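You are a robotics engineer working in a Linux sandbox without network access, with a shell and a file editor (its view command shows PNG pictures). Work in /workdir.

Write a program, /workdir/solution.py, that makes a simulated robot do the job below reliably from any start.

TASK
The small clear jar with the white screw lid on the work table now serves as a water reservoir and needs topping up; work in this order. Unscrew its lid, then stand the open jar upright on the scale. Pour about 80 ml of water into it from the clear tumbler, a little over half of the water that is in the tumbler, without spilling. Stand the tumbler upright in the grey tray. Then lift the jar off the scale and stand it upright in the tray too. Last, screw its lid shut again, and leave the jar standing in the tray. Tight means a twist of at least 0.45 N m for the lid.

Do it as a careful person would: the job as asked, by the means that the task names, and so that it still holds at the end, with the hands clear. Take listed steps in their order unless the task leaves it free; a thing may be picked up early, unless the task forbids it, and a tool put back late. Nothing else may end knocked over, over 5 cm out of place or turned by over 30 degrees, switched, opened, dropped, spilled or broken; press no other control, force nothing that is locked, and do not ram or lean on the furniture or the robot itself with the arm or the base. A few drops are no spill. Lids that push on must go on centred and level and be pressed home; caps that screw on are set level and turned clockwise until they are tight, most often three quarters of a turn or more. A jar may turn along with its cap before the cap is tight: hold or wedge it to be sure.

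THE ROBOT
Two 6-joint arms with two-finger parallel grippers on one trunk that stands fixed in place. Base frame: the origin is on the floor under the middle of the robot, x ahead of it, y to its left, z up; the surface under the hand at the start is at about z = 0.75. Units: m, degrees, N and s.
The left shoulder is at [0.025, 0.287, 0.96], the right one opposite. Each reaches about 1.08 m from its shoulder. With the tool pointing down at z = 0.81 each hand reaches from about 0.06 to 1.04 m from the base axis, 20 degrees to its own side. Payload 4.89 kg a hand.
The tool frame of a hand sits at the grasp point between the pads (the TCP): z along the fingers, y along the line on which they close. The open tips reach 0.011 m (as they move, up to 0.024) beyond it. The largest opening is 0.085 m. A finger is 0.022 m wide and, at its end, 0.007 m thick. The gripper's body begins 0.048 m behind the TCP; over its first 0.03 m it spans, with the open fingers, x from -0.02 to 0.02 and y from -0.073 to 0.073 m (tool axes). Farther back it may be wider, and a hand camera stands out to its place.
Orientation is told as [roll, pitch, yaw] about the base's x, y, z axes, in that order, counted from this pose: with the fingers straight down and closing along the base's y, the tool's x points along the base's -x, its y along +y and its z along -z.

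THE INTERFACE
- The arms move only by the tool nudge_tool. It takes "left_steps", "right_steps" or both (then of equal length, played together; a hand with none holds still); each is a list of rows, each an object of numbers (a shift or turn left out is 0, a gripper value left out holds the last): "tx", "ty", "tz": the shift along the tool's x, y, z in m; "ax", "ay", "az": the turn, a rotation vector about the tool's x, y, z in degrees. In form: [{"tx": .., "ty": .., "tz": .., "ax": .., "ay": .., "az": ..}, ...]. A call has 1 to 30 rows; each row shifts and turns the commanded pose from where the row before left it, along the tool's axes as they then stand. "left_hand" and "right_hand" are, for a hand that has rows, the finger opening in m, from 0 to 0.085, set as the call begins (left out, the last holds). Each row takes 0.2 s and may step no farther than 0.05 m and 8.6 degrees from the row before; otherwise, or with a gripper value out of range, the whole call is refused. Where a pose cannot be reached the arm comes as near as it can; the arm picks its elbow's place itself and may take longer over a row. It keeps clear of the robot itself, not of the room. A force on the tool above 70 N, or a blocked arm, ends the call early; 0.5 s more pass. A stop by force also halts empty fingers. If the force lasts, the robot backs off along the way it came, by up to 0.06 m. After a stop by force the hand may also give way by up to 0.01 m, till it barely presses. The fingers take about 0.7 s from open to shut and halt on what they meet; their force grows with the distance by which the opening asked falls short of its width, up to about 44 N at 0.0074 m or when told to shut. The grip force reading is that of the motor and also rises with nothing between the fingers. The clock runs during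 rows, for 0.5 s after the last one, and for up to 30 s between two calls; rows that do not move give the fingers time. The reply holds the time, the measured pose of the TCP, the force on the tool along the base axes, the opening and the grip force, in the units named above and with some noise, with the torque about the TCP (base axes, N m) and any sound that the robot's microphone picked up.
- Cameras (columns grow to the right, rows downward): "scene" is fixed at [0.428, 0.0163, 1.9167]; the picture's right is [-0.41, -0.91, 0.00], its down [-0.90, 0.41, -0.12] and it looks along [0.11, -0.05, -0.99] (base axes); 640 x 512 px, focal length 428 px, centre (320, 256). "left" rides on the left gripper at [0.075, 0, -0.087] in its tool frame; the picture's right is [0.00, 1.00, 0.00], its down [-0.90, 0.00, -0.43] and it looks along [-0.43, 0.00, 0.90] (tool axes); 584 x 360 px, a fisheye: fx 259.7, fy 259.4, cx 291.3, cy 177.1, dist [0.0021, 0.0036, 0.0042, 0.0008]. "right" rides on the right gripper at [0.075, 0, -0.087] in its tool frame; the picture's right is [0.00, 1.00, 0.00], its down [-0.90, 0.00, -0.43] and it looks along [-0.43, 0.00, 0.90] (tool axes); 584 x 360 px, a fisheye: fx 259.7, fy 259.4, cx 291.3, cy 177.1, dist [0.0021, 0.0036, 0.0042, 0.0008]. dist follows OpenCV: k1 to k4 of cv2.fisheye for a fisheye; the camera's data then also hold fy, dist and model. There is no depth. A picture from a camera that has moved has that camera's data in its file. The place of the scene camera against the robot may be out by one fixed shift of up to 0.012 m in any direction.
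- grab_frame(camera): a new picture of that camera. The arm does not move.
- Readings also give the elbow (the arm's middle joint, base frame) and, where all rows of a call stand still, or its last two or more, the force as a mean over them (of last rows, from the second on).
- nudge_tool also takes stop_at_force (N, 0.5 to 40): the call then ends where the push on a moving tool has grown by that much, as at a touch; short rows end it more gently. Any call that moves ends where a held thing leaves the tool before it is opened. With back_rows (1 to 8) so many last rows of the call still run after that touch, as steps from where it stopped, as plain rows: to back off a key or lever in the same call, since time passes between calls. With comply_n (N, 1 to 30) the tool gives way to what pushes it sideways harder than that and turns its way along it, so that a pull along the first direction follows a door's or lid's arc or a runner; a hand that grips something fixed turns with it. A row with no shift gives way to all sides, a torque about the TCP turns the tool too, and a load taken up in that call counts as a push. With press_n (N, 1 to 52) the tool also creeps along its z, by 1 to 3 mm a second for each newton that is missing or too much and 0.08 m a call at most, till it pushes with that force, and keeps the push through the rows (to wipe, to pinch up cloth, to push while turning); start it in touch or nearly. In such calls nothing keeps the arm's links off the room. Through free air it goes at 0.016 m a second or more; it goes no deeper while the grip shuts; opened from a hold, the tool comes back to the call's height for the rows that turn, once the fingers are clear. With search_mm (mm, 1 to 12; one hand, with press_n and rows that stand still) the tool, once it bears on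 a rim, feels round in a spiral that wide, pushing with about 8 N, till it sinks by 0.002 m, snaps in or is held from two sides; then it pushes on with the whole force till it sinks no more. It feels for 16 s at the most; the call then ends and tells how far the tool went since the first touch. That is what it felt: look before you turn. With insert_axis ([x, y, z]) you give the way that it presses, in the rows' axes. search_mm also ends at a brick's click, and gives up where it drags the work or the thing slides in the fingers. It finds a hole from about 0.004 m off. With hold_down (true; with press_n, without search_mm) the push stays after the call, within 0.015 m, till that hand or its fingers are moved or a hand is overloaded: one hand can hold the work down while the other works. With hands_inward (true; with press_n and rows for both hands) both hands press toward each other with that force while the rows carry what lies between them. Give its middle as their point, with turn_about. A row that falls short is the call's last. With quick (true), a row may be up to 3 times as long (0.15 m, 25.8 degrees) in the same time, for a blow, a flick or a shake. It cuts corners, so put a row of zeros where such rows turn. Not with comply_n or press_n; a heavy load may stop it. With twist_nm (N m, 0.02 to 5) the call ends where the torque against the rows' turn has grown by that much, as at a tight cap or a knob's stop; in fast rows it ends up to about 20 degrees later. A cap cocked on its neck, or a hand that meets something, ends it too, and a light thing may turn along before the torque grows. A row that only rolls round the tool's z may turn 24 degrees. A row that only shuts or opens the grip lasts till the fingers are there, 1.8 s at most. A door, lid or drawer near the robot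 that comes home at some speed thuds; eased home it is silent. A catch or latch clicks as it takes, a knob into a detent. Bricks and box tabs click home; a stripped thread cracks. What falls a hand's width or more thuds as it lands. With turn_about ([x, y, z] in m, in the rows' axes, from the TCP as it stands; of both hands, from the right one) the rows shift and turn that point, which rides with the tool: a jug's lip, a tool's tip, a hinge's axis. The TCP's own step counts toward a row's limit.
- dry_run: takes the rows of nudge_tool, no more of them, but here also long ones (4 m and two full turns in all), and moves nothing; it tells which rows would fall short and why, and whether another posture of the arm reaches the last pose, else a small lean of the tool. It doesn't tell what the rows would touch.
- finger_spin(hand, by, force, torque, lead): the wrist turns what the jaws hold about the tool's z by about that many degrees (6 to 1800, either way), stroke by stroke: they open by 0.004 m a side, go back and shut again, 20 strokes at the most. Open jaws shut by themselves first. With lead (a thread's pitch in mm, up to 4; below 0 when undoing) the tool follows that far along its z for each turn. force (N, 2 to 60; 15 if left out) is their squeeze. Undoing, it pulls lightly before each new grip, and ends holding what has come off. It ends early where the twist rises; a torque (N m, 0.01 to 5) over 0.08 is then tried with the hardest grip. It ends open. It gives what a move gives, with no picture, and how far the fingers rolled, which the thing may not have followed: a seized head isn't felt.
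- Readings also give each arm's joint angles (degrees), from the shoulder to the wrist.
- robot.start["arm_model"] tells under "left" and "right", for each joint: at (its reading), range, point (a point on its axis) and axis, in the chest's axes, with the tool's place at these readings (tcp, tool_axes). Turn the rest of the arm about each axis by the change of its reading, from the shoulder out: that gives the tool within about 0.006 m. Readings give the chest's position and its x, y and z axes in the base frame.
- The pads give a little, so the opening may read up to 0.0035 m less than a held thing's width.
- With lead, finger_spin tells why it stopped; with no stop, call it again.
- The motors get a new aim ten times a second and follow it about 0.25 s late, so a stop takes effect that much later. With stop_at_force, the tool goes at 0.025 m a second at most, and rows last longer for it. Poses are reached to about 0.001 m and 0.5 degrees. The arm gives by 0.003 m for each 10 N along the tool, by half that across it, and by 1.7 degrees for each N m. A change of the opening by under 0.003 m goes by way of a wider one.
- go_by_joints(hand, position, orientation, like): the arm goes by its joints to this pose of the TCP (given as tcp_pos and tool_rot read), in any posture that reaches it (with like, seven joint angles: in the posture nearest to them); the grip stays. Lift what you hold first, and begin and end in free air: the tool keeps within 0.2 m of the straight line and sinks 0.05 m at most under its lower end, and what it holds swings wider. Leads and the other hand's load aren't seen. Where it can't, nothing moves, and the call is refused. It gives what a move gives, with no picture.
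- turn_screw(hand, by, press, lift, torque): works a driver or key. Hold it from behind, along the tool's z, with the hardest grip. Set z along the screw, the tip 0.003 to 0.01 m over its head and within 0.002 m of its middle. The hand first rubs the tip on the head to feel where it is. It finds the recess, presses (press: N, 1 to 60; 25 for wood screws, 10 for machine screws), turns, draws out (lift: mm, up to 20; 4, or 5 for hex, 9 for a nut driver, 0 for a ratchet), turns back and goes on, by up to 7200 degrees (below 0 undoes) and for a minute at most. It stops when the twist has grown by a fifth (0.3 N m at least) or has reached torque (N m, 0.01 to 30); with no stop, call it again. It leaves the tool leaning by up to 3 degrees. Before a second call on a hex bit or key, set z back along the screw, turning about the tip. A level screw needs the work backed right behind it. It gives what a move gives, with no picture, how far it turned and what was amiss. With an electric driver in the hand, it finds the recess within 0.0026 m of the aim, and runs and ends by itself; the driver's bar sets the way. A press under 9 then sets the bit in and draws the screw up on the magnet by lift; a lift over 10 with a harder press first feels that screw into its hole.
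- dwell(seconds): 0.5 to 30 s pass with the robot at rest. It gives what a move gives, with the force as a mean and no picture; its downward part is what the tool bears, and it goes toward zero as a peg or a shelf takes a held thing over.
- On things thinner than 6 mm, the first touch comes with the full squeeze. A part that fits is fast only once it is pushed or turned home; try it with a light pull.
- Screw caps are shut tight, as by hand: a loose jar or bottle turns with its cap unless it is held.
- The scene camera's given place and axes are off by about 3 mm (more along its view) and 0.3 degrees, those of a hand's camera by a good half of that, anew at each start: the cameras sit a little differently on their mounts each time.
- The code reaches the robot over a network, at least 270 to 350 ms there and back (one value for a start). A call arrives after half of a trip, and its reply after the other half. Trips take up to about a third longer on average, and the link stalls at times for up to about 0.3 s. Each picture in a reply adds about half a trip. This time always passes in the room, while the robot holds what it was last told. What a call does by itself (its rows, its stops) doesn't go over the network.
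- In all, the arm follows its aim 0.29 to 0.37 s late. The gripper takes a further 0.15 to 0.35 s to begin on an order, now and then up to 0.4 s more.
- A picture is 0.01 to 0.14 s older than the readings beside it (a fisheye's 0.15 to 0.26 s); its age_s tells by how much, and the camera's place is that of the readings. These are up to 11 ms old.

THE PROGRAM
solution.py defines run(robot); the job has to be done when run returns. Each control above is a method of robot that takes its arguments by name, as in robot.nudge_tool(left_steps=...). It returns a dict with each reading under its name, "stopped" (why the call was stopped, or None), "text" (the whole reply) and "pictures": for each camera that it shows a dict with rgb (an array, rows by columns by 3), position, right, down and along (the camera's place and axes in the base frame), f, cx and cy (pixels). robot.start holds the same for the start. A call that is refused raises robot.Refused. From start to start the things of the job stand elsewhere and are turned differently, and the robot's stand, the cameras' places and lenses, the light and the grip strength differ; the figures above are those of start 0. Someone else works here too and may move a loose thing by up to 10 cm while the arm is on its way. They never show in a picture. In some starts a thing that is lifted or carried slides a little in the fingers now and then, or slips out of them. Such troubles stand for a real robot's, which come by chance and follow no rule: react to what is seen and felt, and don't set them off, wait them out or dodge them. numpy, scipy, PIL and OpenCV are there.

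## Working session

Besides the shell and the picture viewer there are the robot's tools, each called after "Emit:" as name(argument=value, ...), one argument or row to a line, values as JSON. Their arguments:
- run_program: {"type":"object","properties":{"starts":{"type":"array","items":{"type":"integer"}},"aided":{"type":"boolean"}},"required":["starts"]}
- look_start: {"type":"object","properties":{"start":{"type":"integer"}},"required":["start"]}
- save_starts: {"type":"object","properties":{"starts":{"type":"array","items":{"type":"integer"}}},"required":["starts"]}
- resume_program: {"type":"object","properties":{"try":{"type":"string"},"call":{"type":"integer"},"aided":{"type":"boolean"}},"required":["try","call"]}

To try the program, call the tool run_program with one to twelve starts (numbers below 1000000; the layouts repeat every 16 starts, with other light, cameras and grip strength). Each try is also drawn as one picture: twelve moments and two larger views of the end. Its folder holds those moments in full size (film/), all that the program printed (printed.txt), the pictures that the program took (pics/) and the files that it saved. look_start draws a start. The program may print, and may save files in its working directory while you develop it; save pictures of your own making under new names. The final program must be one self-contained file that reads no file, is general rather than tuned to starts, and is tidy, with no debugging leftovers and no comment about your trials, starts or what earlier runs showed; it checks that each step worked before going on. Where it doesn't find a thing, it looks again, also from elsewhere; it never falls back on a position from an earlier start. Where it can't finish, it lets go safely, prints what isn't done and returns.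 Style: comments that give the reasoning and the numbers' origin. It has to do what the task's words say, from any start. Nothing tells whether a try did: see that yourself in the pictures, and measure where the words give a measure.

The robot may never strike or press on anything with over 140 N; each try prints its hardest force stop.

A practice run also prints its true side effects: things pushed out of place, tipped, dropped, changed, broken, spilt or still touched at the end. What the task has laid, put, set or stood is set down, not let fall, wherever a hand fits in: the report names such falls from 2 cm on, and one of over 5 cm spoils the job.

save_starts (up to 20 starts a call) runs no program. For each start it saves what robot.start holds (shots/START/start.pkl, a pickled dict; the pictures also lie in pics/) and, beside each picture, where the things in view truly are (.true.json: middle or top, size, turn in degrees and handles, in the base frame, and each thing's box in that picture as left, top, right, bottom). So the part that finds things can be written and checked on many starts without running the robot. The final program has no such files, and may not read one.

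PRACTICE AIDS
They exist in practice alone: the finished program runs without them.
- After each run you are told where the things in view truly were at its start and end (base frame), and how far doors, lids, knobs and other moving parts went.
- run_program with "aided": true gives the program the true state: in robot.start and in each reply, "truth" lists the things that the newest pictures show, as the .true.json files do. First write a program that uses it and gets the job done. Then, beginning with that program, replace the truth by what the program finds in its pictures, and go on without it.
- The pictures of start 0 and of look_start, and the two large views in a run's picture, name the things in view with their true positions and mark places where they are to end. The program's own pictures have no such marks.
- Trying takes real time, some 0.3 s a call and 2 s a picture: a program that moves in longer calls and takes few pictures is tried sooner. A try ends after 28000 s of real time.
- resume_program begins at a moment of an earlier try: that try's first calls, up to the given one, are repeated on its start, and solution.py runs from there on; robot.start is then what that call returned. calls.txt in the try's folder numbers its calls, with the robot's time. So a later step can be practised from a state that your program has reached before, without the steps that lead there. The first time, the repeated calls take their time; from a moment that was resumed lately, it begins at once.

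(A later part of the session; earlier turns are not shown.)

```bash
cd /workdir; cat src/10_head.py src/20_arm.py
```

```text
"""Top up the jar: unscrew it, pour 80 ml into it on the scale, stand tumbler and jar in the tray, screw it shut.

The right hand holds the jar from the side and reads the scale; the left hand works the lid from above and
the tumbler from the side. Lengths are in m, angles in degrees, places in the base frame.
"""
from functools import partial
from itertools import product, takewhile

import cv2
import numpy as np
from scipy import ndimage
from scipy.spatial.distance import cdist
from scipy.spatial.transform import Rotation

# Sizes of the things, as measured on them.
TABLE = 0.75
JAR_R, JAR_H, NECK_R = 0.036, 0.118, 0.0275
LID_R, LID_H, PITCH = 0.0305, 0.015, 0.0035
LID_SHUT, LID_LOOSE = 0.1065, 0.1092              # the lid's lower edge over the jar's foot: tight, and laid on
TUMBLER_R, TUMBLER_H = 0.039, 0.092
SCALE_HALF, SCALE_TOP = np.array([0.109, 0.084]), TABLE + 0.018      # its x runs from the display to the pan
DISPLAY_HALF, DISPLAY_X, PAN_X = (0.0125, 0.031), -0.086, 0.018
TRAY_HALF = np.array([0.084, 0.129])              # to the outside of its rim; the floor is 0.007 less all round
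TRAY_FLOOR, TRAY_RIM = TABLE + 0.004, TABLE + 0.030
CLUTTER = 0.03                                    # the tools and parts that lie about are no higher

UP = np.array([0.0, 0.0, 1.0])
OPEN = 0.085


class Trouble(Exception):
    """A step did not work and cannot be put right."""


class Slipped(Exception):
    """A thing has left the fingers, or hangs in them too badly to go on. The argument is that thing."""


def at(xy, z):
    return np.array([xy[0], xy[1], z], float)


def heading(angle):
    """The level unit vector at this bearing."""
    return np.array([np.cos(np.radians(angle)), np.sin(np.radians(angle)), 0.0])


def bearing(v):
    return np.degrees(np.arctan2(v[1], v[0]))


def turn(axis, angle):
    return Rotation.from_rotvec(np.asarray(axis, float) * np.radians(angle)).as_matrix()


def turn_between(Ra, Rb):
    """The rotation vector (degrees, base axes) that takes Ra to Rb."""
    return np.degrees(Rotation.from_matrix(Rb @ Ra.T).as_rotvec())


def upright(axis):
    """The least turn that makes this axis point up."""
    return turn(np.cross(axis, UP), np.degrees(1 / np.sinc(np.arccos(min(axis[2], 1.0)) / np.pi)))


def norm(v):
    return float(np.linalg.norm(v))


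# ----------------------------------------------------------------------------------------------------------------
# The arms
# ----------------------------------------------------------------------------------------------------------------

# Link lengths, joint ranges and the right arm's base, from robot.start["arm_model"]; the left arm is its mirror.
UPPER, FORE, SIDE, WRIST, HAND = 0.425, 0.392, 0.134, 0.100, 0.242
SHOULDER = np.array([0.06, -0.42, 0.96])
RANGES = np.array([[-170, 170], [-95, 112], [2, 164], [-66, 273], [-170, 170], [-175, 175]], float)
TRUNK_FRONT, TRUNK_TOP = 0.18, 0.805              # the plate that bears the arms, as far as dry_run keeps off it
POINTING_DOWN = np.diag([-1.0, 1.0, -1.0])


def from_side(azimuth, dip):
    """Tool axes with the fingers pointing at this bearing, dip below level, the camera on top."""
    ahead, d = heading(azimuth), np.radians(dip)
    z = np.cos(d) * ahead - np.sin(d) * UP
    x = np.sin(d) * ahead + np.cos(d) * UP
    return np.stack([x, np.cross(z, x), z], 1)


def from_above(azimuth, lean=0.0):
    """Tool axes with the fingers pointing down, leaning toward this bearing, the camera behind them."""
    return from_side(azimuth, 90.0 - lean) * [-1, -1, 1]


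def dip_of(R):
    return -np.degrees(np.arcsin(np.clip(R[2, 2], -1, 1)))


def tip_reach(width):
    """How far the fingertips stand beyond the TCP: they swing forward from 0.011 to 0.024 as they close."""
    return float(np.interp(width, [0.0, 0.04, 0.061, 0.072, 0.085], [0.024, 0.0225, 0.019, 0.016, 0.011]))


def rod(a, b, radius, count):
    return np.c_[np.linspace(a, b, count), np.full(count, radius)]


def hand_balls(width):
    """The gripper as balls (x, y, z, radius) in the tool frame, measured from pictures of it."""
    half, tip = width / 2, tip_reach(width)
    balls = [[0.081, 0, -0.098, 0.020], [0.055, 0, -0.113, 0.011],       # the camera and its stalk
             [-0.039, 0, -0.098, 0.018], [-0.039, 0, -0.110, 0.018],     # the plug box opposite to it
             [0, 0, -0.115, 0.039], [0, 0, -0.150, 0.040]]
    for s in (1, -1):
        balls += [[0, s * half, tip - 0.010, 0.012], [0, s * half, tip - 0.028, 0.012], [0, s * 0.017, -0.072, 0.025]]
        balls += list(rod([0, s * (half + 0.015), tip - 0.052], [0, s * 0.054, -0.082], 0.017, 4))
    return np.array(balls)


def upright_balls(radius, height):
    """A vessel with its foot at the origin as rings of small balls, which follow its wall and flat ends closely."""
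    ring = np.array([heading(a) for a in range(0, 360, 30)] + [np.zeros(3)]) * (radius - 0.007)
    return np.vstack([np.c_[ring + z * UP, np.full(len(ring), 0.008)]
                      for z in np.linspace(0.008, height - 0.008, 1 + int(height / 0.016))])


def placed(balls, p, R=np.eye(3), margin=0.0):
    return np.c_[p + balls[:, :3] @ R.T, balls[:, 3] + margin]


def gap(a, b):
    """The least distance between two sets of balls."""
    return float((cdist(a[:, :3], b[:, :3]) - a[:, 3:] - b[:, 3]).min())


# A path is a function from 0..1 to a pose of the tool (p, R).

def straight(pa, Ra, pb, Rb):
    spin = turn_between(Ra, Rb)
    return lambda s: (pa + s * (pb - pa), turn(spin, s) @ Ra)


def pieces(path, step, spin):
    """Into how many equal pieces a path must be cut for none to shift by over step or turn by over spin."""
    poses = [path(s) for s in np.linspace(0, 1, 21)]
    return int(np.ceil(20 * max(max(norm(pb - pa) / step, norm(turn_between(Ra, Rb)) / spin)
                                for (pa, Ra), (pb, Rb) in zip(poses, poses[1:])) - 1e-3))


def rows_through(poses):
    return [dict(zip(("tx", "ty", "tz", "ax", "ay", "az"),
                     map(float, np.r_[Ra.T @ (pb - pa), Ra.T @ turn_between(Ra, Rb)])))
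            for (pa, Ra), (pb, Rb) in zip(poses, poses[1:])]


class Arm:
    """One arm: its readings, its kinematics and its moves."""

    def __init__(self, robot, readings, side):
        self.robot, self.readings, self.side = robot, readings, side
        self.mirror = np.array([1.0, 1.0 if side == "right" else -1.0, 1.0])
        self.mount = None                         # its camera's place in the tool frame
        self.held = None

    def read(self, name):
        return self.readings[f"{self.side}_{name}"]

    @property
    def p(self):
        return np.array(self.read("tcp_pos"))

    @property
    def R(self):
        return Rotation.from_euler("xyz", self.read("tool_rot"), degrees=True).as_matrix() @ POINTING_DOWN

    @property
    def width(self):
        return self.read("width")

    @property
    def twist(self):
        """The torque that resists a clockwise turn about the vertical."""
        return self.read("ft_torque")[2]

    @property
    def flipped(self):
        """With the wrist flipped the forearm lies above a level hand, as a grip from the side needs; not flipped,
        a hand that points down reaches 0.2 m farther."""
        return self.read("joint angles")[5] < 0

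    def solve(self, p, R, flipped):
        """Joint angles and the links as balls for a pose of the tool, elbow up; None if it is out of reach."""
        x, z = R[:, 0] * self.mirror, R[:, 2] * self.mirror
        w3 = p * self.mirror - HAND * z
        w = w3 - SHOULDER
        if np.hypot(w[0], w[1]) < SIDE + 0.01:
            return None
        q1 = bearing(w) - np.degrees(np.arcsin(SIDE / np.hypot(w[0], w[1])))
        out, across = heading(q1), heading(q1 + 90)
        sign = -1 if flipped else 1
        pitch = np.arctan2(-sign * (z @ out), -sign * z[2])
        link = np.cos(pitch) * out - np.sin(pitch) * UP
        a, b = (w - WRIST * link) @ out, (w - WRIST * link)[2]
        cos_elbow = (a * a + b * b - UPPER ** 2 - FORE ** 2) / (2 * UPPER * FORE)
        if abs(cos_elbow) > 1:
            return None
        q3 = np.arccos(cos_elbow)
        q2 = np.arctan2(a, b) - np.arctan2(FORE * np.sin(q3), UPPER + FORE * cos_elbow)
        q4 = (np.degrees(q2 + q3 - pitch) + 76.5) % 360 - 76.5      # wrapped midway between the joint's two ends
        q5 = sign * np.arccos(np.clip(z @ across, -1, 1))
        q6 = np.arctan2(x @ np.cross(link, z), -x @ link)
        joints = np.array([q1, np.degrees(q2), np.degrees(q3), q4, np.degrees(q5), np.degrees(q6)])
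        elbow = SHOULDER + UPPER * (np.sin(q2) * out + np.cos(q2) * UP)
        w2 = w3 - WRIST * link
        w1 = w2 - SIDE * across
        links = np.vstack([rod(SHOULDER - 0.15 * UP, SHOULDER, 0.07, 3),
                           rod(SHOULDER + SIDE * across, elbow + SIDE * across, 0.06, 6),
                           rod(elbow, w1, 0.048, 8), rod(w1 - 0.02 * across, w2, 0.043, 4),
                           rod(w2 - 0.02 * link, w3, 0.043, 3), rod(w3 - 0.02 * z, w3 + 0.06 * z, 0.043, 3)])
        links[:, :3] *= self.mirror
        return joints, links

    def shape(self, p, R, width=OPEN, bend=10.0):
        """The whole arm as balls, or None if the pose is not comfortably in reach: the elbow bent by at least
        bend, no joint near its end, the wrist well off its singular line, the hand clear of its own arm."""
        solved = self.solve(p, R, self.flipped)
        if solved is None:
            return None
        q, links = solved
        if (q < RANGES[:, 0] + 5).any() or (q > RANGES[:, 1] - 5).any() or q[2] < bend or not 22 < abs(q[4]) < 158:
            return None
        # The first 9 balls are the base and the upper arm, the next 8 the forearm, the last 6 the outer wrist.
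        hand, (x, _, z, radius) = placed(hand_balls(width), p, R), links[-6:].T
        over_trunk = np.hypot(np.maximum(x - TRUNK_FRONT, 0), np.maximum(z - TRUNK_TOP, 0)) - radius
        if over_trunk.min() < 0.005 or x.min() < 0.07 or (links[3:, 2] - links[3:, 3]).min() < TABLE + CLUTTER:
            return None
        # The straighter the wrist's first joint, the sooner its housing meets the upper arm as the elbow folds.
        if q[2] > 143.5 + max(q[3], 0) / 7 or gap(links[:9], links[-6:]) < 0.015 or gap(links[:17], hand) < 0.015:
            return None
        return np.vstack([links, hand])

    def present_shape(self):
        hand = placed(hand_balls(self.width), self.p, self.R)
        solved = self.solve(self.p, self.R, self.flipped)
        return hand if solved is None else np.vstack([solved[1], hand])

    def swing(self, pa, Ra, pb, Rb, bulge):
        """The path that takes the wrist round the arm's base, so that it never cuts through the part out of reach.
        bulge bends it sideways."""
        spin, base = turn_between(Ra, Rb), SHOULDER * self.mirror
        start, end = (np.array([norm(w[:2]), bearing(w), w[2]])
                      for w in (pa - HAND * Ra[:, 2] - base, pb - HAND * Rb[:, 2] - base))
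        aside = bulge * heading(bearing(pb - pa) + 90)

        def path(s):
            r, angle, z = start + s * (end - start)
            R = turn(spin, s) @ Ra
            return base + r * heading(angle) + z * UP + HAND * R[:, 2] + aside * np.sin(np.pi * s), R
        return path

    def screw(self, centre, angle):
        """The path that turns the tool about the upright line through centre, rising as the lid's thread does."""
        p, R = self.p, self.R
        return lambda s: (centre + turn(UP, s * angle) @ (p - centre) + s * angle / 360 * PITCH * UP,
                          turn(UP, s * angle) @ R)

    def call(self, control, **arguments):
        """Returns why the call was stopped, or None. Fingers that have closed to well under the jar's neck, the
        narrowest that there is to hold, have lost their load."""
        reply = getattr(self.robot, control)(**arguments)
        self.readings.update(reply)
        if self.held and self.width < 2 * NECK_R - 0.01:
            raise Slipped(self.held)
        return reply["stopped"]

    def play(self, rows, **options):
        return self.call("nudge_tool", **{f"{self.side}_steps": rows}, **options)

    def follow(self, *paths, step=0.04, spin=7.0, **options):
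        """Play paths in rows of at most step and spin, each eased in and out, in as few calls of 30 rows as can be.
        Returns why it stopped, or None."""
        calls = []
        for path in paths:
            full_rows = pieces(path, step, spin)
            parts = int(np.ceil(full_rows / 27))
            for k in range(parts):
                count = int(np.ceil(full_rows / parts)) + 2
                ease = np.minimum(3, np.minimum(np.arange(1, count + 1), np.arange(count, 0, -1)))
                rows = rows_through([path((k + s) / parts) for s in np.r_[0, np.cumsum(ease)] / ease.sum()])
                if not calls or len(calls[-1]) + len(rows) > 30:
                    calls.append([])
                calls[-1] += rows
        return next(filter(None, (self.play(rows, **options) for rows in calls)), None)

    def move(self, p, R=None, **options):
        return self.follow(straight(self.p, self.R, p, self.R if R is None else R), **options)

    def settle(self, p, R, within=0.001):
        """Correct the small miss that is left after a move. The joints have some play, so a full correction
        would overshoot."""
        if pieces(straight(self.p, self.R, p, R), 0.008, 4) > 1:
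            self.move(p, R, step=0.012, spin=4)
        for _ in range(4):
            if norm(p - self.p) < within and norm(turn_between(self.R, R)) < 600 * within:
                return
            self.play(rows_through([straight(self.p, self.R, p, R)(s) for s in (0, 0.4, 0.8)]))

    def touch(self, shift, force=3.0, step=0.0012):
        """Creep along shift till the push grows by force, and tell if it did. The stop comes 0.3 s late, which at
        the usual pace is under 2 mm or about 10 N."""
        return self.move(self.p + shift, step=step, stop_at_force=force) is not None

    def load(self):
        """The weight that the hand bears, in N."""
        self.call("dwell", seconds=1.0)
        return -self.read("mean force")[2]

    def grip(self, width):
        self.play([{}], **{f"{self.side}_hand": float(width)})

    def change_posture(self, p, R, flipped):
        joints = self.solve(p, R, flipped)[0]
        angles = Rotation.from_matrix(R @ POINTING_DOWN).as_euler("xyz", degrees=True)
        self.call("go_by_joints", hand=self.side, position=p.tolist(), orientation=angles.tolist(),
                  like=np.insert(joints, 2, 0.0).tolist())
        if self.flipped != flipped or norm(self.p - p) > 0.02:
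            raise Trouble(f"the {self.side} arm did not get into its posture")

    def look(self):
        picture = self.robot.grab_frame(camera=self.side)["pictures"][self.side]
        return View(picture, self.p + self.R @ self.mount)
```

```bash
cd /workdir; cat src/30_sight.py
```

```text
# ----------------------------------------------------------------------------------------------------------------
# Sight. The things are clear or white on a white table, so they are found by their outlines: a model's edges are
# projected into the picture, and the pose wins at which the picture has edges that run the same way.
# ----------------------------------------------------------------------------------------------------------------

def blurred(image, sigma):
    return cv2.GaussianBlur(image, (0, 0), sigma)


class View:
    """A picture with its camera, and maps of its edges and tones."""

    def __init__(self, picture, eye=None):
        self.picture = picture
        self.axes = np.array([picture[k] for k in ("right", "down", "along")], float)
        self.eye = np.array(picture["position"] if eye is None else eye, float)
        # On a log scale an edge counts the same in light and in shade; the 30 keeps the grain of dark parts down.
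        image = blurred(np.log(picture["rgb"].astype(np.float32) + 30), 0.7)
        grey = image.mean(2)
        table = grey > np.percentile(grey, 90) - 0.3
        gx, gy = (cv2.Sobel(image, cv2.CV_32F, a, 1 - a) / 8 for a in (1, 0))
        energy = (gx * gx + gy * gy).sum(2)
        floor = 3 * np.median(energy[table]) + 2e-5
        # The direction is kept as a doubled angle, so that light-on-dark and dark-on-light count alike. Each edge
        # is scaled to the strongest one next to it, so that a faint one counts as much as a bold one, and to the
        # slope that is left after a wide blur, which puts down soft shadows.
        soft = (blurred(gx, 4.0) ** 2 + blurred(gy, 4.0) ** 2).sum(2)
        scale = cv2.dilate(energy, np.ones((5, 5))) + floor + 3 * soft
        # Tones count from the table's: lid and table are alike, and the tray is 0.35 to 0.55 darker.
        tint = image - np.median(image[table], 0)
        pale = np.clip((0.3 - np.ptp(tint, axis=2)) / 0.1, 0, 1) * np.clip((tint.mean(2) + 0.8) / 0.2, 0, 1)
        dark_line = cv2.morphologyEx(grey, cv2.MORPH_BLACKHAT, np.ones((9, 9)))
        self.maps = {"edges": np.dstack([(gx * gx - gy * gy).sum(2), 2 * (gx * gy).sum(2)]) / scale[..., None],
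                     "blank": pale / (1 + energy / (floor + 5e-4)),
                     "grey": np.clip(2 - np.abs(tint.mean(2) + 0.45) / 0.17, 0.5, 1),
                     "dark line": cv2.dilate(np.clip(dark_line / 0.15, 0, 1), np.ones((3, 3)))}
        self.softened = {}

    def pixels(self, points):
        """Column and row of points in the base frame, counted from the middle of the first pixel."""
        c = self.picture
        x, y, z = np.moveaxis((points - self.eye) @ self.axes.T, -1, 0)
        if c.get("model") == "fisheye":
            r = np.hypot(x, y) + 1e-9
            angle = np.minimum(np.arctan2(r, z), 1.5)
            gain = angle * np.polyval(np.r_[c["dist"][::-1], 1], angle * angle) / r
        else:
            gain = 1 / z
        return c["cx"] - 0.5 + c["f"] * gain * x, c["cy"] - 0.5 + c.get("fy", c["f"]) * gain * y

    def sample(self, name, u, v, blur):
        if (name, blur) not in self.softened:
            self.softened[name, blur] = blurred(np.float32(self.maps[name]), blur)
        return cv2.remap(self.softened[name, blur], np.float32(u), np.float32(v), cv2.INTER_LINEAR)

    def tone(self, name, points, blur):
        return self.sample(name, *self.pixels(points), blur if blur > 1 else 0.4)

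    def agreement(self, points, tangents, thickness, blur):
        """For each model point, about -1 to 1: how well an edge in the picture runs along its tangent. A point in
        the middle of a rod looks for the edge at the rod's side."""
        u, v = self.pixels(points)
        u2, v2 = self.pixels(points + 0.001 * tangents)
        length = np.hypot(u2 - u, v2 - v) + 1e-9
        nx, ny = (v2 - v) / length, (u - u2) / length
        aside = thickness * self.picture["f"] / np.linalg.norm(points - self.eye, axis=-1)
        edges = self.sample("edges", u + aside * nx, v + aside * ny, blur) * np.hypot(1, blur / 1.1)
        return edges[..., 0] * (nx * nx - ny * ny) + edges[..., 1] * 2 * nx * ny


def grid(*ticks):
    return np.stack(np.meshgrid(*ticks, indexing="ij"), -1).reshape(-1, len(ticks))


def near(pose, reach):
    """Ranges round a place, and round a yaw as far as moves an edge 0.1 m from the middle by reach."""
    return [(v - r, v + r) for v, r in zip(pose, (reach, reach, 600 * reach))]


def climb(score, start, steps, halvings):
    """Go uphill from start over a star of neighbours, halving the steps at each top. Gives the score and the top."""
    star = grid(*[[0, -1, 1]] * len(start)) * steps
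    for _ in range(halvings):
        for _ in range(8):
            scores = score(start + star)
            start = start + star[scores.argmax()]
            if scores.argmax() == 0:
                break
        star = star / 2
    return float(scores.max()), start


def search(view, score, ranges, steps, middle, keep=8):
    """Try a grid of poses, climb from its best peaks, and give them as (score, pose), the best first.
    score(poses, blur) rates poses; the blur is matched to the grid's step as it looks at the point middle, so
    that no peak falls through."""
    ticks = [np.arange(low, high + step / 2, step) for (low, high), step in zip(ranges, steps)]
    poses = grid(*ticks)
    pixels_a_step = steps[0] * view.picture["f"] / norm(middle - view.eye)
    blur = float(np.clip(np.round(0.9 * pixels_a_step) / 2, 0.8, 4.0))
    coarse = np.concatenate([score(part, blur) for part in np.array_split(poses, 1 + len(poses) // 2000)])
    cube = coarse.reshape([len(t) for t in ticks])
    peaks = np.flatnonzero(cube == ndimage.maximum_filter(cube, 3))
    found = []
    for pose in poses[peaks[np.argsort(-coarse[peaks])[:keep]]]:
        _, pose = climb(lambda p: score(p, blur), pose, np.array(steps) / 2, 2)
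        found.append(climb(lambda p: score(p, 0.8), pose, np.array(steps) / 4, 4))
    return sorted(found, key=lambda f: -f[0])


def arc(radius, height, count, span=360.0, thickness=0.0):
    """Part of a level circle on a vessel, its middle facing the camera.
    Rows: radius, height, angle, side (0 here), thickness."""
    angles = np.radians(span) * ((np.arange(count) + 0.5) / count - 0.5)
    return np.array([[radius, height, a, 0, thickness] for a in angles])


def walls(low, high, count):
    """The two silhouette lines of a vessel (side 1 and -1), between two (radius, height)."""
    return np.array([[r, h, 0, side, 0] for r, h in np.linspace(low, high, count) for side in (1, -1)])


class Round:
    """The looks of a round thing: its size, its edges, and places at which it shows a certain tone. A score of
    sure lies between what it gets in a close picture (0.3 to 0.5) and what anything else gets."""

    def __init__(self, radius, height, sure, edges, tone=None, tone_at=np.zeros((0, 5))):
        self.radius, self.height, self.sure = radius, height, sure
        self.rows, self.count, self.tone = np.vstack(edges + [tone_at]), sum(map(len, edges)), tone

    def rate(self, view, feet, blur, axes=UP):
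        """How well it fits the picture, for many places of its foot."""
        radius, height, angle, side, thickness = self.rows.T
        axes = np.broadcast_to(axes, feet.shape)
        toward = view.eye - feet
        toward -= axes * (toward * axes).sum(1, keepdims=True)
        distance = np.linalg.norm(toward, axis=1, keepdims=True) + 1e-9
        u, w, axes = (toward / distance)[:, None], np.cross(axes, toward / distance)[:, None], axes[:, None]
        angle = (angle + side * np.arccos(np.minimum(radius / distance, 1)))[..., None]
        points = feet[:, None] + radius[:, None] * (np.cos(angle) * u + np.sin(angle) * w) + height[:, None] * axes
        tangents = np.where(side[:, None] == 0, np.cos(angle) * w - np.sin(angle) * u, axes)
        n = self.count
        score = view.agreement(points[:, :n], tangents[:, :n], thickness[:n], blur).mean(1)
        return score * view.tone(self.tone, points[:, n:], blur).mean(1) if self.tone else score

    def search(self, view, ranges, step, floor):
        """Where it stands upright; a pose is (x, y), and floor(poses) tells the height of what it stands on."""
        return search(view, lambda xy, blur: self.rate(view, np.c_[xy, floor(xy)], blur),
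                      ranges, (step, step), at(np.mean(ranges, 1), TABLE + self.height / 2))

    def search_held(self, view, foot, axis, p, R):
        """Where it is in a hand at (p, R), near the given foot and axis. Between two flat pads it can only slide
        ahead and down, and swivel about the tool's y; and its top cannot be below the fingertips. Gives the score,
        the foot and the axis."""
        fingertips = p + np.array([[x, 0, tip_reach(2 * self.radius)] for x in (-0.011, 0.011)]) @ R.T
        lowest = self.height + ((foot - fingertips) @ axis).max()

        def placed(poses):
            swivel = Rotation.from_rotvec(np.radians(poses[:, 2:]) * R[:, 1])
            return p + swivel.apply(foot - p + poses[:, :2] @ [np.cross(R[:, 1], axis), -axis]), swivel.apply(axis)

        def rate(poses, blur):
            # Seen from above a swivel hardly shows, so it must earn its keep by 0.003 a degree.
            feet, axes = placed(poses)
            return self.rate(view, feet, blur, axes) - 0.003 * np.abs(poses[:, 2]) - (poses[:, 1] > lowest)
        fits = (search(view, rate, [(-0.002, 0.002), (-0.002, 0.002), (-2, 2)], (0.001, 0.001, 2.0), p, 1)[0],
                search(view, rate, [(-0.012, 0.012), (-0.018, lowest), (-32, 32)], (0.002, 0.002, 4.0), p, 4)[0])
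        # It is taken to have slid only if that fits clearly better.
        score, pose = fits[fits[1][0] > fits[0][0] + 0.04]
        return score, *(v[0] for v in placed(pose[None]))


def line(a, b, count):
    """Points on a straight edge. Rows: the point and its tangent."""
    a, b = np.array(a, float), np.array(b, float)
    return np.c_[np.linspace(a, b, count), np.tile((b - a) / norm(b - a), (count, 1))]


def rectangle(half, z, count, x=0.0):
    """The four sides of a level rectangle, without its rounded corners."""
    a, b = 0.8 * np.array(half)
    return np.vstack([side for s in (1, -1) for side in (line([x + s * half[0], -b, z], [x + s * half[0], b, z], count),
                                                         line([x - a, s * half[1], z], [x + a, s * half[1], z], count))])


class Flat:
    """The looks of a low thing with straight edges, whose pose is (x, y, yaw)."""

    def __init__(self, edges, tone=None, tone_at=np.zeros((0, 6))):
        self.rows, self.count, self.tone = np.vstack(edges + [tone_at]), sum(map(len, edges)), tone

    def rate(self, view, poses, blur):
        c, s = np.cos(np.radians(poses[:, 2:])), np.sin(np.radians(poses[:, 2:]))
        points, tangents = (np.stack([c * x - s * y, s * x + c * y, z + 0 * c], -1)
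                            for x, y, z in (self.rows.T[:3], self.rows.T[3:]))
        points[..., :2] += poses[:, None, :2]
        n = self.count
        score = view.agreement(points[:, :n], tangents[:, :n], 0.0, blur).mean(1)
        return score * view.tone(self.tone, points[:, n:], blur).mean(1) if self.tone else score

    def search(self, view, ranges, step):
        return search(view, lambda poses, blur: self.rate(view, poses, blur), ranges, (step, step, 600 * step),
                      at(np.mean(ranges, 1), TABLE))
```

```bash
cd /workdir; cat src/35_models.py; sed -n 1,200p src/40_hands.py
```

```text
# The edges that each thing shows, measured in close pictures; heights count from its foot.
LID_EDGES = np.vstack([arc(0.0303, 0.0155, 28), arc(0.0305, 0.0, 8, 150), walls((0.0307, 0.004), (0.0307, 0.012), 2)])
LID_TOP = np.vstack([arc(0.02, 0.0155, 8), arc(0.008, 0.0155, 4)])
ON_JAR = np.array([0, LID_SHUT, 0, 0, 0])
BODY_EDGES = [walls((0.0361, 0.012), (0.0361, 0.085), 7), arc(0.034, 0.004, 5, 140),
              arc(0.0362, 0.0505, 5, 140), arc(0.032, 0.0937, 4, 140)]                     # the label's two edges
BEAD_EDGES = [arc(0.029, 0.1034, 24, thickness=s * 0.00145) for s in (1, -1)]              # the ring under the thread
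RIM_EDGES = [arc(TUMBLER_R, 0.0914, 20, thickness=s * 0.0008) for s in (1, -1)]
GLASS_EDGES = [walls((0.0362, 0.008), (0.0394, 0.08), 7), arc(0.0363, 0.003, 6, 140)]
LID = Round(LID_R, LID_H, 0.2, [LID_EDGES], "blank", LID_TOP)
HELD_LID = Round(LID_R, LID_H, 0.25, [LID_EDGES])                                          # the hand shades its top
SHUT_JAR = Round(JAR_R, LID_SHUT + LID_H, 0.18, BODY_EDGES + [LID_EDGES + ON_JAR], "blank", LID_TOP + ON_JAR)
OPEN_JAR = Round(JAR_R, JAR_H, 0.25, BODY_EDGES + BEAD_EDGES)
TUMBLER = Round(TUMBLER_R, TUMBLER_H, 0.18, RIM_EDGES + GLASS_EDGES, "dark line", arc(TUMBLER_R, 0.0914, 20))
DISPLAY = Flat([rectangle(DISPLAY_HALF, SCALE_TOP, 10)])
SCALE = Flat([rectangle(SCALE_HALF, SCALE_TOP, 8), rectangle(DISPLAY_HALF, SCALE_TOP, 2, DISPLAY_X)])
TRAY = Flat([rectangle(TRAY_HALF, TRAY_RIM, 7), rectangle(TRAY_HALF - 0.003, TRAY_FLOOR, 4)],
            "grey", rectangle(TRAY_HALF / 2, TRAY_FLOOR, 3))

# The edges of the open fingers that a hand's own camera sees, in the tool frame.
FINGER_EDGES = np.vstack([edge for s in (1, -1) for edge in (
    line([0.011, s * 0.0445, -0.022], [0.011, s * 0.0445, 0.004], 6),
    line([0.011, s * 0.04975, -0.022], [0.011, s * 0.04975, 0.004], 6),
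    line([-0.011, s * 0.0432, -0.02], [-0.011, s * 0.0432, 0.003], 6),
    line([0.008, s * 0.0425, 0.0096], [-0.008, s * 0.0425, 0.0096], 6),
    line([0.011, s * 0.0435, 0.0078], [0.011, s * 0.0485, 0.0078], 4))])

# The display's digits at 1 mm a character, averaged from close pictures of it.
FONT = """
....++++.......+++.......+++++......+++++.........+++....++++++++.....++++.....++++++++....+++++......+++++...
..+#####+.....+###+....++#####+....#######+......+###+..+#######+...+######...+########+..+######+...+#####+..
.+##+++##+..+#####+....+##++###+..+##++####......####+..+##+...+....###++##+...+++++###+.+##+.+###..+##+++##+.
.+##...+##..+++###+...+##+...##+..+#+...###.....+####+..+##........+##...+++........+##..###...+##+.##+...+##.
.##+...+##.....+##+.....+....###........+##....+#####+..+##........##+.............+##+..###...+##+.##+...+##+
.##+...+##+....+##+.........+##+.......+##+....##++##+..+###+#++...##+++++.........###...+##+..##+.+##+...+##+
+##+...+##+....+##+.........###+.....+###+....+#+.+##+..########+..########+......+##+....+######...###...+##+
.##+...+##+....+##+.......+###+......+###+...+#+..+##+..+##+++###+.###+++###......##+.....+######+..+###++###+
.##+...+##+....+##+......+###+........++##+..##+..+##+........+##+.###...+##+....+##+....+##+..###...+#######+
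.##+...+##+....+##+.....+###+...........+##++###++####+........###.##+...+##+....###....+##+...+##+....++.+##+
.###...+##.....+##+....+##+.......++....+##+###########.......+##+.##+...+##+...+##+....+##+...+###.......+##.
.+##+..###.....+##+....###+......+###...+##+.+++++###+..+##+..+##+.+##+..+##+...+##+.....##+...+##+.+#+...##+.
..###+###+..+++####++.+####+++++..+########.......+##+..+###+###+...###+###+....+##+.....+##+++###..+###+###+.
..+#####+...+########++#########+..+######+.......+##+...+#####+....+#####+.....+##+......+######+...+#####+..
....+++......+++++++...+++..+++......+++............+......+++.........+++.......++.........+++........+++....
"""
DIGITS = np.hsplit(np.array([[".+#".index(c) for c in row] for row in FONT.split()], float), 10)


def camera_mount(picture, p, R):
    """Where a hand's camera truly sits, in the tool frame, from how it sees its own open fingers. The given place
    is off by up to 4 mm, and the lid has to meet the neck within about 1 mm."""
    view = View(picture)
    points, tangents = p + FINGER_EDGES[:, :3] @ R.T, FINGER_EDGES[:, 3:] @ R.T

    def rate(errors, blur):
        return view.agreement(points - (errors @ R.T)[:, None], tangents, 0.0, blur).mean(1)
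    score, error = search(view, rate, [(-0.006, 0.006)] * 3, (0.001,) * 3, p, 3)[0]
    return (view.eye - p) @ R + (error if score > 0.45 else 0)


def locate(find, views, ranges, step, enough, allowed):
    """The pose of a thing that may be hidden in some of the views, or None. find is its model's search. One view's
    best guesses are tried in all of them, and the two best scores must add up to enough. The scene camera, which
    comes first, is up to 0.016 off, so a hand's camera gives the pose if it sees the thing nearly as well."""
    for first in views:
        found = []
        for guess in [pose for _, pose in find(first, ranges, step) if allowed(pose)][:3]:
            scores, poses = zip(*[find(view, near(guess, 0.016), 0.004)[0] for view in views])
            found.append((sum(sorted(scores)[-2:]), poses[np.argmax((scores[0] - 0.1,) + scores[1:])]))
        score, pose = max(found, key=lambda f: f[0], default=(0, None))
        if score > enough:
            return pose
    return None


def bare_spots(views, spots):
    """Those spots round which some view shows nothing but table, out to 0.06."""
    disc = np.array([r * heading(a) for r in (0.012, 0.024, 0.036, 0.048, 0.06) for a in range(0, 360, 10)])
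    points = np.c_[spots, np.full(len(spots), TABLE)][:, None] + disc
    blank = np.max([view.tone("blank", points, 0.8) for view in views], 0)
    return spots[np.percentile(blank, 2, axis=1) > 0.6]


def read_display(view, pose):
    """The three digits in the display that lies near this pose, or None. Their cells are 11.2 mm apart."""
    score, (x, y, yaw) = DISPLAY.search(view, near(pose, 0.018), 0.003)[0]
    grey = np.float32(view.picture["rgb"].mean(2))
    cell = grid(np.linspace(0.009, -0.005, 15), np.linspace(0.005, -0.005, 11), [0.0])
    shifts = grid(np.linspace(-0.001, 0.001, 5), np.linspace(-0.001, 0.001, 5), [0.0])
    font = np.array([(d - d.mean()).ravel() / norm(d - d.mean()) for d in DIGITS])
    number = 0
    for middle in (0.0201, 0.0089, -0.0023):
        points = at((x, y), SCALE_TOP) + (cell + shifts[:, None] + [0, middle, 0]) @ turn(UP, yaw).T
        ink = -cv2.remap(grey, *map(np.float32, view.pixels(points)), cv2.INTER_LINEAR)
        ink -= ink.mean(1, keepdims=True)
        likeness = (ink @ font.T / (np.linalg.norm(ink, axis=1, keepdims=True) + 1e-9)).max(0)
        if score < 0.35 or likeness.max() < 0.7:      # a display scores about 0.7, and the right digit over 0.8
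            return None
        number = 10 * number + int(likeness.argmax())
    return number


# ----------------------------------------------------------------------------------------------------------------
# Handling: finding, taking, carrying and setting down
# ----------------------------------------------------------------------------------------------------------------

CARRY = TABLE + CLUTTER + 0.008       # the height of a carried thing's foot: over the clutter and the tray's rim
BACK = 0.07                           # this far back, the fingertips are 0.025 short of a vessel


class Thing:
    """A round thing: how a hand takes it, and what is known of its place. It either stands on its foot or sits in
    the hand."""

    def __init__(self, name, model, arm, width, slants):
        self.name, self.model, self.arm, self.width = name, model, arm, width
        self.slants = slants                      # the hand's slants that can take it, the best first
        self.slant = slants[0]                    # the one that it was last taken with
        self.foot = None                          # where it stands or last stood
        self.seat = None                          # its foot and axis in the tool frame, while it is held

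    def place(self):
        """Its foot and axis."""
        if self.arm.held is not self:
            return self.foot, UP
        return self.arm.p + self.arm.R @ self.seat[0], self.arm.R @ self.seat[1]

    def balls(self, foot, axis, margin=0.0):
        return placed(upright_balls(self.model.radius, self.model.height), foot, upright(axis).T, margin)

    def has_slid(self, by=0.012):
        """Whether it is held too far from its proper grip to be worked with."""
        return norm(self.grip_point(self.place()[0], self.arm.R) - self.arm.p) > by

    def carried_to(self, foot, R):
        """The pose of the hand, with axes as near to R as can be, that has the held thing upright at foot."""
        R = upright(R @ self.seat[1]) @ R
        return foot - R @ self.seat[0], R


class Vessel(Thing):
    """It is taken from the side. holds gives, for each dip of the hand, the TCP's height over the vessel's foot and
    how far it stops short of the axis, which keeps the palm off the vessel."""
    flipped, azimuths, axes = True, range(-120, 121, 3), staticmethod(from_side)

    def __init__(self, name, model, arm, width, holds):
        super().__init__(name, model, arm, width, list(holds))
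        self.holds = holds

    def grip_point(self, foot, R):
        height, short = self.holds[min(self.holds, key=lambda dip: abs(dip - dip_of(R)))]
        return foot + height * UP - short * heading(bearing(R[:, 2]))

    def approach(self, R):
        back = -BACK * heading(bearing(R[:, 2]))
        return [back + 0.1 * UP, back + 0.015 * UP, np.zeros(3)]


class Lid(Thing):
    """It is taken from above; where the arm is at its full stretch, the hand leans away from the robot."""
    flipped, azimuths, axes = False, range(-115, 65, 5), staticmethod(from_above)

    def grip_point(self, foot, R):
        """The lowest corner of the fingertips, 0.011 off their middle, ends 2.5 mm over the lid's lower edge."""
        return foot + (0.0025 - tip_reach(self.width) * R[2, 2] + 0.011 * abs(R[2, 0])) * UP

    def approach(self, R):
        return [0.1 * UP, 0.03 * UP, np.zeros(3)]


class Hands:
    """What the two arms can do with the things on the table, and what is known of where these are."""

    def __init__(self, robot):
        self.robot = robot
        readings = dict(robot.start)
        self.left, self.right = self.arms = [Arm(robot, readings, side) for side in ("left", "right")]
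        # The jar is held on its label, and level, which keeps the hand's camera out of the way of the work on the
        # lid. The tumbler is held low, so that the fingers clear the jar's mouth, and with enough dip for the wrist
        # to clear the table. The steeper holds are for a vessel that stands close to the robot.
        self.jar = Vessel("jar", SHUT_JAR, self.right, 0.0716, {1: (0.078, 0.006), 7: (0.078, 0.006), 50: (0.088, 0.005)})
        self.tumbler = Vessel("tumbler", TUMBLER, self.left, 0.0763, {16: (0.052, 0.003), 45: (0.068, 0.005)})
        self.lid = Lid("lid", LID, self.left, 0.0607, (0, 15, 25, 35))
        self.flats = {}                           # (x, y, yaw) of SCALE and TRAY

    # ---- what is where ----

    def loose(self, without=None):
        """The things whose own place is known; a lid that is on the jar has none."""
        return [t for t in (self.jar, self.tumbler, self.lid) if t is not without and t.place()[0] is not None]

    def on(self, flat, x, y, z):
        """A point given in the axes of the scale or the tray."""
        pose = self.flats[flat]
        return at(pose, z) + turn(UP, pose[2]) @ [x, y, 0.0]

    def floor(self, xy):
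        """For each place, the height of what a thing stands on there."""
        z = np.full(len(xy), TABLE)
        for flat, half, height in ((SCALE, SCALE_HALF, SCALE_TOP), (TRAY, TRAY_HALF, TRAY_FLOOR)):
            local = (xy - self.flats[flat][:2]) @ turn(UP, self.flats[flat][2])[:2, :2]
            z[(np.abs(local) < half).all(1)] = height
        return z

    def footing(self, xy):
        return at(xy, self.floor(np.array([xy[:2]]))[0])

    def vacant(self, xy, without=None):
        """One round thing fits another's model fairly well, so no find may overlap a known thing."""
        return all(norm(xy - t.place()[0][:2]) > 0.055 or t.place()[0][2] > TABLE + 0.1 for t in self.loose(without))

    def scene(self):
        return View(self.robot.grab_frame(camera="scene")["pictures"]["scene"])

    def hunt(self, name, find, ranges, step, enough, allowed, views=None):
        """Search with all cameras; if that fails, move the empty hands and search again."""
        for where in (None, (0.5, 0.4), (0.45, 0.2), (0.65, 0.25)):
            for arm in self.arms:
                if where and not arm.held:
                    p = at(where, 1.12) * arm.mirror * [1, -1, 1]
                    self.travel(arm, p, from_side(25 * arm.mirror[1], 40) if arm.flipped else from_above(0))
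            pose = locate(find, views or [self.scene()] + [arm.look() for arm in self.arms], ranges, step, enough, allowed)
            if pose is not None:
                return pose
            views = None
        raise Trouble(f"the {name} is not to be seen standing on the table")

    def hunt_for(self, thing, ranges, views=None):
        xy = self.hunt(thing.name, partial(thing.model.search, floor=self.floor), ranges, 0.005,
                       2.8 * thing.model.sure, partial(self.vacant, without=thing), views)
        thing.foot = self.footing(xy)

    def sight(self, thing, view):
        """Find a standing thing in a close picture, up to 0.12 from where it was, and tell if it is there. A chance
        fit just where it was is unlikely, so there a fainter outline will do, as in the shadow of the hand."""
        fits = [(score / 0.6 if norm(xy - thing.foot[:2]) < 0.004 else score, xy)
                for reach, step in ((0.008, 0.002), (0.12, 0.003))
                for score, xy in thing.model.search(view, near(thing.foot[:2], reach), step, self.floor)[:3]]
        score, xy = max((f for f in fits if self.vacant(f[1], thing)), key=lambda f: f[0], default=(0, None))
        if score > thing.model.sure:
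            thing.foot = self.footing(xy)
        return score > thing.model.sure

    def check_scene(self):
        """Someone may have moved a thing since it was last seen. Believe so where the scene camera shows it clearly
        better elsewhere; its error of up to 0.016 is put right by a close look when the hand gets there."""
        view = self.scene()

        def moved(find, pose, step, sure):
            here = max((score for score, fit in find(view, near(pose, 0.016), 0.004) if norm((fit - pose)[:2]) < 0.02),
                       default=0)
            score, there = find(view, near(pose[:2], 0.12) + near(pose, 0.05)[2:], step)[0]
            return there if score > max(sure, here + 0.12) else None
        for flat, pose in self.flats.items():
            there = moved(flat.search, pose, 0.012, 0.33)
            self.flats[flat] = pose if there is None else there
        for thing in self.loose():
            if thing.arm.held is not thing:
                there = moved(partial(thing.model.search, floor=self.floor), thing.foot[:2], 0.005, 1.5 * thing.model.sure)
                if there is not None and self.vacant(there, thing):
                    thing.foot = self.footing(there)

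    def check_seat(self, thing):
        """See how the thing sits in the fingers now, and tell if it could be seen."""
        arm, model = thing.arm, HELD_LID if thing is self.lid else thing.model
        score, foot, axis = model.search_held(arm.look(), *thing.place(), arm.p, arm.R)
        if score < 0.7 * model.sure:
            return False
        # The fit's own scatter is 2 degrees for the glass, so a smaller lean is none.
        top, known = foot + model.height * axis, thing.place()[1]
        axis = known if norm(axis - known) < np.radians(4) else axis
        thing.seat = (top - model.height * axis - arm.p) @ arm.R, axis @ arm.R
        return True

    def stands(self, thing):
        """Whether a thing that is still in the fingers would stay standing without them."""
        foot, axis = thing.place()
        under = self.floor(np.array([foot + 0.02 * heading(a) for a in range(0, 360, 45)])[:, :2])
        return bool((np.abs(under - foot[2]) < 0.008).all()) and axis[2] > np.cos(np.radians(12))

    # ---- planning ----

    def tall(self, arm, without=None):
        """What an arm should stay well away from, as balls with a margin: the other arm and the round things."""
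        other = self.left if arm is self.right else self.right
        return np.vstack([placed(other.present_shape(), np.zeros(3), margin=0.009)]
                         + [t.balls(*t.place(), 0.003 if t is self.lid else 0.008)
                            for t in self.loose(without) if t is not arm.held])

    def low(self):
        """What it may pass closely over: the scale and the tray's rim."""
        if len(self.flats) < 2:
            return np.array([[0, 0, 0, 0.0]])
        top = grid(*[np.arange(0.01 - half, half - 0.009, 0.018) for half in SCALE_HALF], [SCALE_TOP - 0.011], [0.013])
        x, y = TRAY_HALF - 0.003
        corners = np.array([[x, y, 1], [x, -y, 1], [-x, -y, 1], [-x, y, 1]]) * [1, 1, TRAY_RIM - 0.003]
        rim = np.vstack([rod(corners[k - 1], corners[k], 0.005, 22) for k in range(4)])
        return np.vstack([placed(balls, at(self.flats[flat], 0), turn(UP, self.flats[flat][2]))
                          for flat, balls in ((SCALE, top), (TRAY, rim))])
```

```bash
cd /workdir; sed -n 200,400p src/40_hands.py
```

```text
    def way(self, arm, p, R, without=None):
        """The lowest and straightest clear way up, across and down to a pose, or None. A load goes round what is in
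        its way rather than over it, so that it would not fall far."""
        obstacles, here, axes = np.vstack([self.tall(arm, without), self.low()]), arm.p, arm.R
        load = placed(arm.held.balls(*arm.held.place()), -here @ axes, axes.T) if arm.held else np.zeros((0, 4))

        def room(p, R):
            shape = arm.shape(p, R, arm.width, bend=3)
            return -1.0 if shape is None else gap(np.vstack([shape, placed(load, p, R)]), obstacles)

        def clear(path, least):
            return all(room(*path(s)) > least for s in np.linspace(0, 1, 1 + pieces(path, 0.015, 5))[1:])

        def lowest(p, R):
            """The TCP's height at which hand and load are over the clutter."""
            balls = placed(np.vstack([hand_balls(arm.width), load]), p, R)
            return p[2] + CARRY - (balls[:, 2] - balls[:, 3]).min()
        heights = np.arange(max(lowest(here, axes), lowest(p, R)), 1.3, 0.04)
        bulges = (0, 0.05, -0.05, 0.1, -0.1, 0.15, -0.15, 0.2, -0.2) if arm.held else (0, 0.1, -0.1)
        # Both ends may lie within a margin, as where a thing stands; the way must not go deeper into it.
        at_start, at_end = (np.clip(room(*pose), -0.01, 0) - 0.001 for pose in ((here, axes), (p, R)))
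        climbing_cost = 10 if arm.held else 1
        for z, bulge in sorted(product(heights, bulges), key=lambda way: climbing_cost * way[0] + abs(way[1])):
            a, b = at(here, max(z, here[2])), at(p, max(z, p[2]))
            up, across, down = straight(here, axes, a, axes), arm.swing(a, axes, b, R, bulge), straight(b, R, p, R)
            if clear(across, 0) and clear(up, at_start) and clear(down, at_end):
                return up, across, down
        return None

    def grips(self, thing, foot, slant, azimuths=None):
        """The hand's axes that can take or leave a thing at foot. First come those with most room round the hand
        and in the elbow, and with the wrist farthest from its singular line."""
        arm, tall, low = thing.arm, self.tall(thing.arm, thing), self.low()
        rated = []
        for R in (thing.axes(azimuth, slant) for azimuth in azimuths or thing.azimuths):
            points = [thing.grip_point(foot, R) + shift for shift in [0.04 * UP] + thing.approach(R)]
            shapes = list(takewhile(lambda shape: shape is not None, (arm.shape(p, R) for p in points)))
            if len(shapes) < len(points):
                continue
            room, joints = gap(np.vstack(shapes), tall), np.array([arm.solve(p, R, arm.flipped)[0] for p in points])
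            if room > 0 and gap(np.vstack(shapes), low) > 0:
                rated.append((1000 * min(room, 0.03) + min(160 - joints[:, 2].max(), joints[:, 2].min(), 30)
                              - 0.15 * abs(abs(joints[-1, 4]) - 90) - 0.02 * abs(joints[-1, 5]), R))
        return [R for _, R in sorted(rated, key=lambda grip: -grip[0])]

    def best_grip(self, thing, foot, slant=None):
        return next(iter(self.grips(thing, foot, thing.slant if slant is None else slant)), None)

    # ---- moves ----

    def clear_way(self, arm, p, R, without=None):
        way = self.way(arm, p, R, without)
        if way is None:
            raise Trouble(f"the {arm.side} arm has no clear way")
        return way

    def travel(self, arm, p, R, without=None):
        stopped = arm.follow(*self.clear_way(arm, p, R, without))
        if stopped and arm.held:
            raise Slipped(arm.held)
        if stopped or norm(arm.p - p) > 0.02:
            raise Trouble(f"the {arm.side} arm was stopped on its way")

    def carry(self, thing, foot, R):
        """Bring the held thing to hang upright at foot. A vessel that slides in the fingers lands on the table while
        they still hold its top, and dragged on it would tip or push things away. So it goes low, slowly and by feel:
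        the hand must bear over half of the empty jar's 1.8 N, and stops at a push that would shift the tray."""
        arm = thing.arm
        if thing is self.lid:
            return self.travel(arm, *thing.carried_to(foot, R))
        for _ in range(8):
            up, across, down = self.clear_way(arm, *thing.carried_to(foot, R))
            arm.follow(up, step=0.015)
            if arm.load() > 1 and not arm.follow(across, down, step=0.02, stop_at_force=2) and arm.load() > 1:
                return None
            if not self.check_seat(thing) and arm.load() < 1 or self.stands(thing):
                raise Slipped(thing)
        raise Trouble(f"the {thing.name} keeps meeting something on its way")

    def make_way(self, arm):
        """Take an empty hand up and out to its own side, where it is in nobody's way."""
        p = np.array([0.62, -0.45, 1.05]) if arm.flipped else np.array([0.52, -0.47, 1.12])
        self.travel(arm, p * arm.mirror, from_side(0, 15) if arm.flipped else from_above(0))

    def take_posture(self, arm, flipped):
        """The hand swings wide as the wrist turns over, so that is done high up and out at the side."""
        if arm.flipped != flipped:
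            self.make_way(arm)
            p = np.array([0.64, -0.47, 1.08]) if flipped else np.array([0.52, -0.47, 1.12])
            arm.change_posture(p * arm.mirror, from_side(0, 15) if flipped else from_above(0), flipped)

    def close_on(self, thing, foot):
        """Shut the fingers and tell if they hold the thing. They bring it to their middle."""
        arm = thing.arm
        arm.grip(0.0)
        if abs(arm.width - thing.width) > 0.004:
            arm.grip(OPEN)
            return False
        foot = foot - arm.R[:, 1] * ((foot - arm.p) @ arm.R[:, 1])
        arm.held, thing.seat = thing, ((foot - arm.p) @ arm.R, UP @ arm.R)
        return True

    def reach_round(self, thing, R, stages):
        """Bring the open fingers round a standing thing, looking at each stage whether it is still there."""
        arm = thing.arm
        for k in stages:
            aim = thing.foot
            p = thing.grip_point(aim, R) + thing.approach(R)[k]
            if k == 0:
                self.travel(arm, p, R)
            elif k == 1:
                arm.move(p, R)
            elif norm(p - arm.p) > 0.003:
                arm.move(p, R, **(dict(step=0.005, stop_at_force=5) if thing is self.lid else dict(step=0.012)))
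            seen = self.sight(thing, arm.look())
            # The open fingers have 4 mm to spare on each side of the tumbler.
            if not seen or norm(thing.foot - aim) > (0.025, 0.008, 0.003)[k]:
                if k == 2:
                    arm.move(arm.p + thing.approach(R)[1], step=0.012)
                if not seen:
                    self.travel(arm, at(arm.p, max(arm.p[2], 1.0)), arm.R, without=thing)
                    self.hunt_for(thing, near(thing.foot[:2], 0.2))
                return False
        arm.settle(thing.grip_point(thing.foot, R), R, 0.0015)
        return True

    def choose_grip(self, thing, slants):
        for slant in slants:
            for R in self.grips(thing, thing.foot, slant)[:18:2]:
                if self.way(thing.arm, thing.grip_point(thing.foot, R) + thing.approach(R)[0], R):
                    thing.slant = slant
                    return R
        raise Trouble(f"there is no room to take the {thing.name}")

    def take(self, thing, slants=None):
        arm = thing.arm
        if arm.held is thing:
            return
        self.take_posture(arm, thing.flipped)
        for _ in range(6):
            already_round = norm(thing.grip_point(thing.foot, arm.R) - arm.p) < 0.006
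            R = arm.R if already_round else self.choose_grip(thing, slants or thing.slants)
            if self.reach_round(thing, R, (2,) if already_round else (0, 1, 2)):
                if self.close_on(thing, thing.foot):
                    return
                arm.move(arm.p + thing.approach(R)[1], step=0.012)
        raise Trouble(f"the {thing.name} could not be gripped")

    def stand(self, thing, where, R, on_arrival=None):
        """Carry the held thing to where(misses) and set it down there by feel; the fingers stay shut. on_arrival gets
        a picture taken over the place, and may correct it."""
        arm = thing.arm
        if R is None:
            raise Trouble(f"there is no room to set the {thing.name} down")
        for misses in range(4):
            self.carry(thing, at(where(misses), CARRY), R)
            if on_arrival:
                on_arrival(arm.look())
            foot = where(misses)
            arm.settle(*thing.carried_to(at(foot, CARRY), R), 0.002)
            touched = (arm.touch((foot[2] + 0.005 - thing.place()[0][2]) * UP, force=5, step=0.004)
                       or arm.touch(-0.024 * UP))
            # Met too early or too late, it has either slid in the fingers or come down on an edge.
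            if abs(thing.place()[0][2] - foot[2]) > 0.004:
                self.check_seat(thing)
            if touched and self.stands(thing):
                thing.foot = self.footing(thing.place()[0])
                return
        raise Trouble(f"the {thing.name} did not come to stand")

    def release(self, thing, leave=True):
        arm = thing.arm
        thing.foot, arm.held = self.footing(thing.place()[0]), None
        arm.grip(OPEN)
        if leave:
            arm.move(arm.p + (0.08 * UP if thing is self.lid else thing.approach(arm.R)[1]), step=0.015)
        elif norm(thing.grip_point(thing.foot, arm.R) - arm.p) > 0.004:
            arm.move(thing.grip_point(thing.foot, arm.R), step=0.012)

    def put(self, thing, where, R, on_arrival=None, leave=True):
        """Stand it there, let go and see that it does stand there. Gives that picture."""
        self.stand(thing, where, R, on_arrival)
        self.release(thing, leave)
        view = thing.arm.look()
        if not self.sight(thing, view) or thing.foot[2] != where(0)[2]:
            raise Slipped(thing)
        return view

    def lower_and_release(self, thing):
        """Whatever still hangs in the fingers is let down till it meets something, so that it does not fall."""
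        arm = thing.arm
        if arm.held is thing:
            thing.foot, arm.held = thing.place()[0], None
            hand = placed(hand_balls(arm.width), arm.p, arm.R)
            depth = min(thing.foot[2] - TABLE + 0.005, (hand[:, 2] - hand[:, 3]).min() - TABLE - 0.002)
            if arm.width > 0.01 and depth > 0:
                arm.touch(-depth * UP, step=0.003)
            self.release(thing)
```

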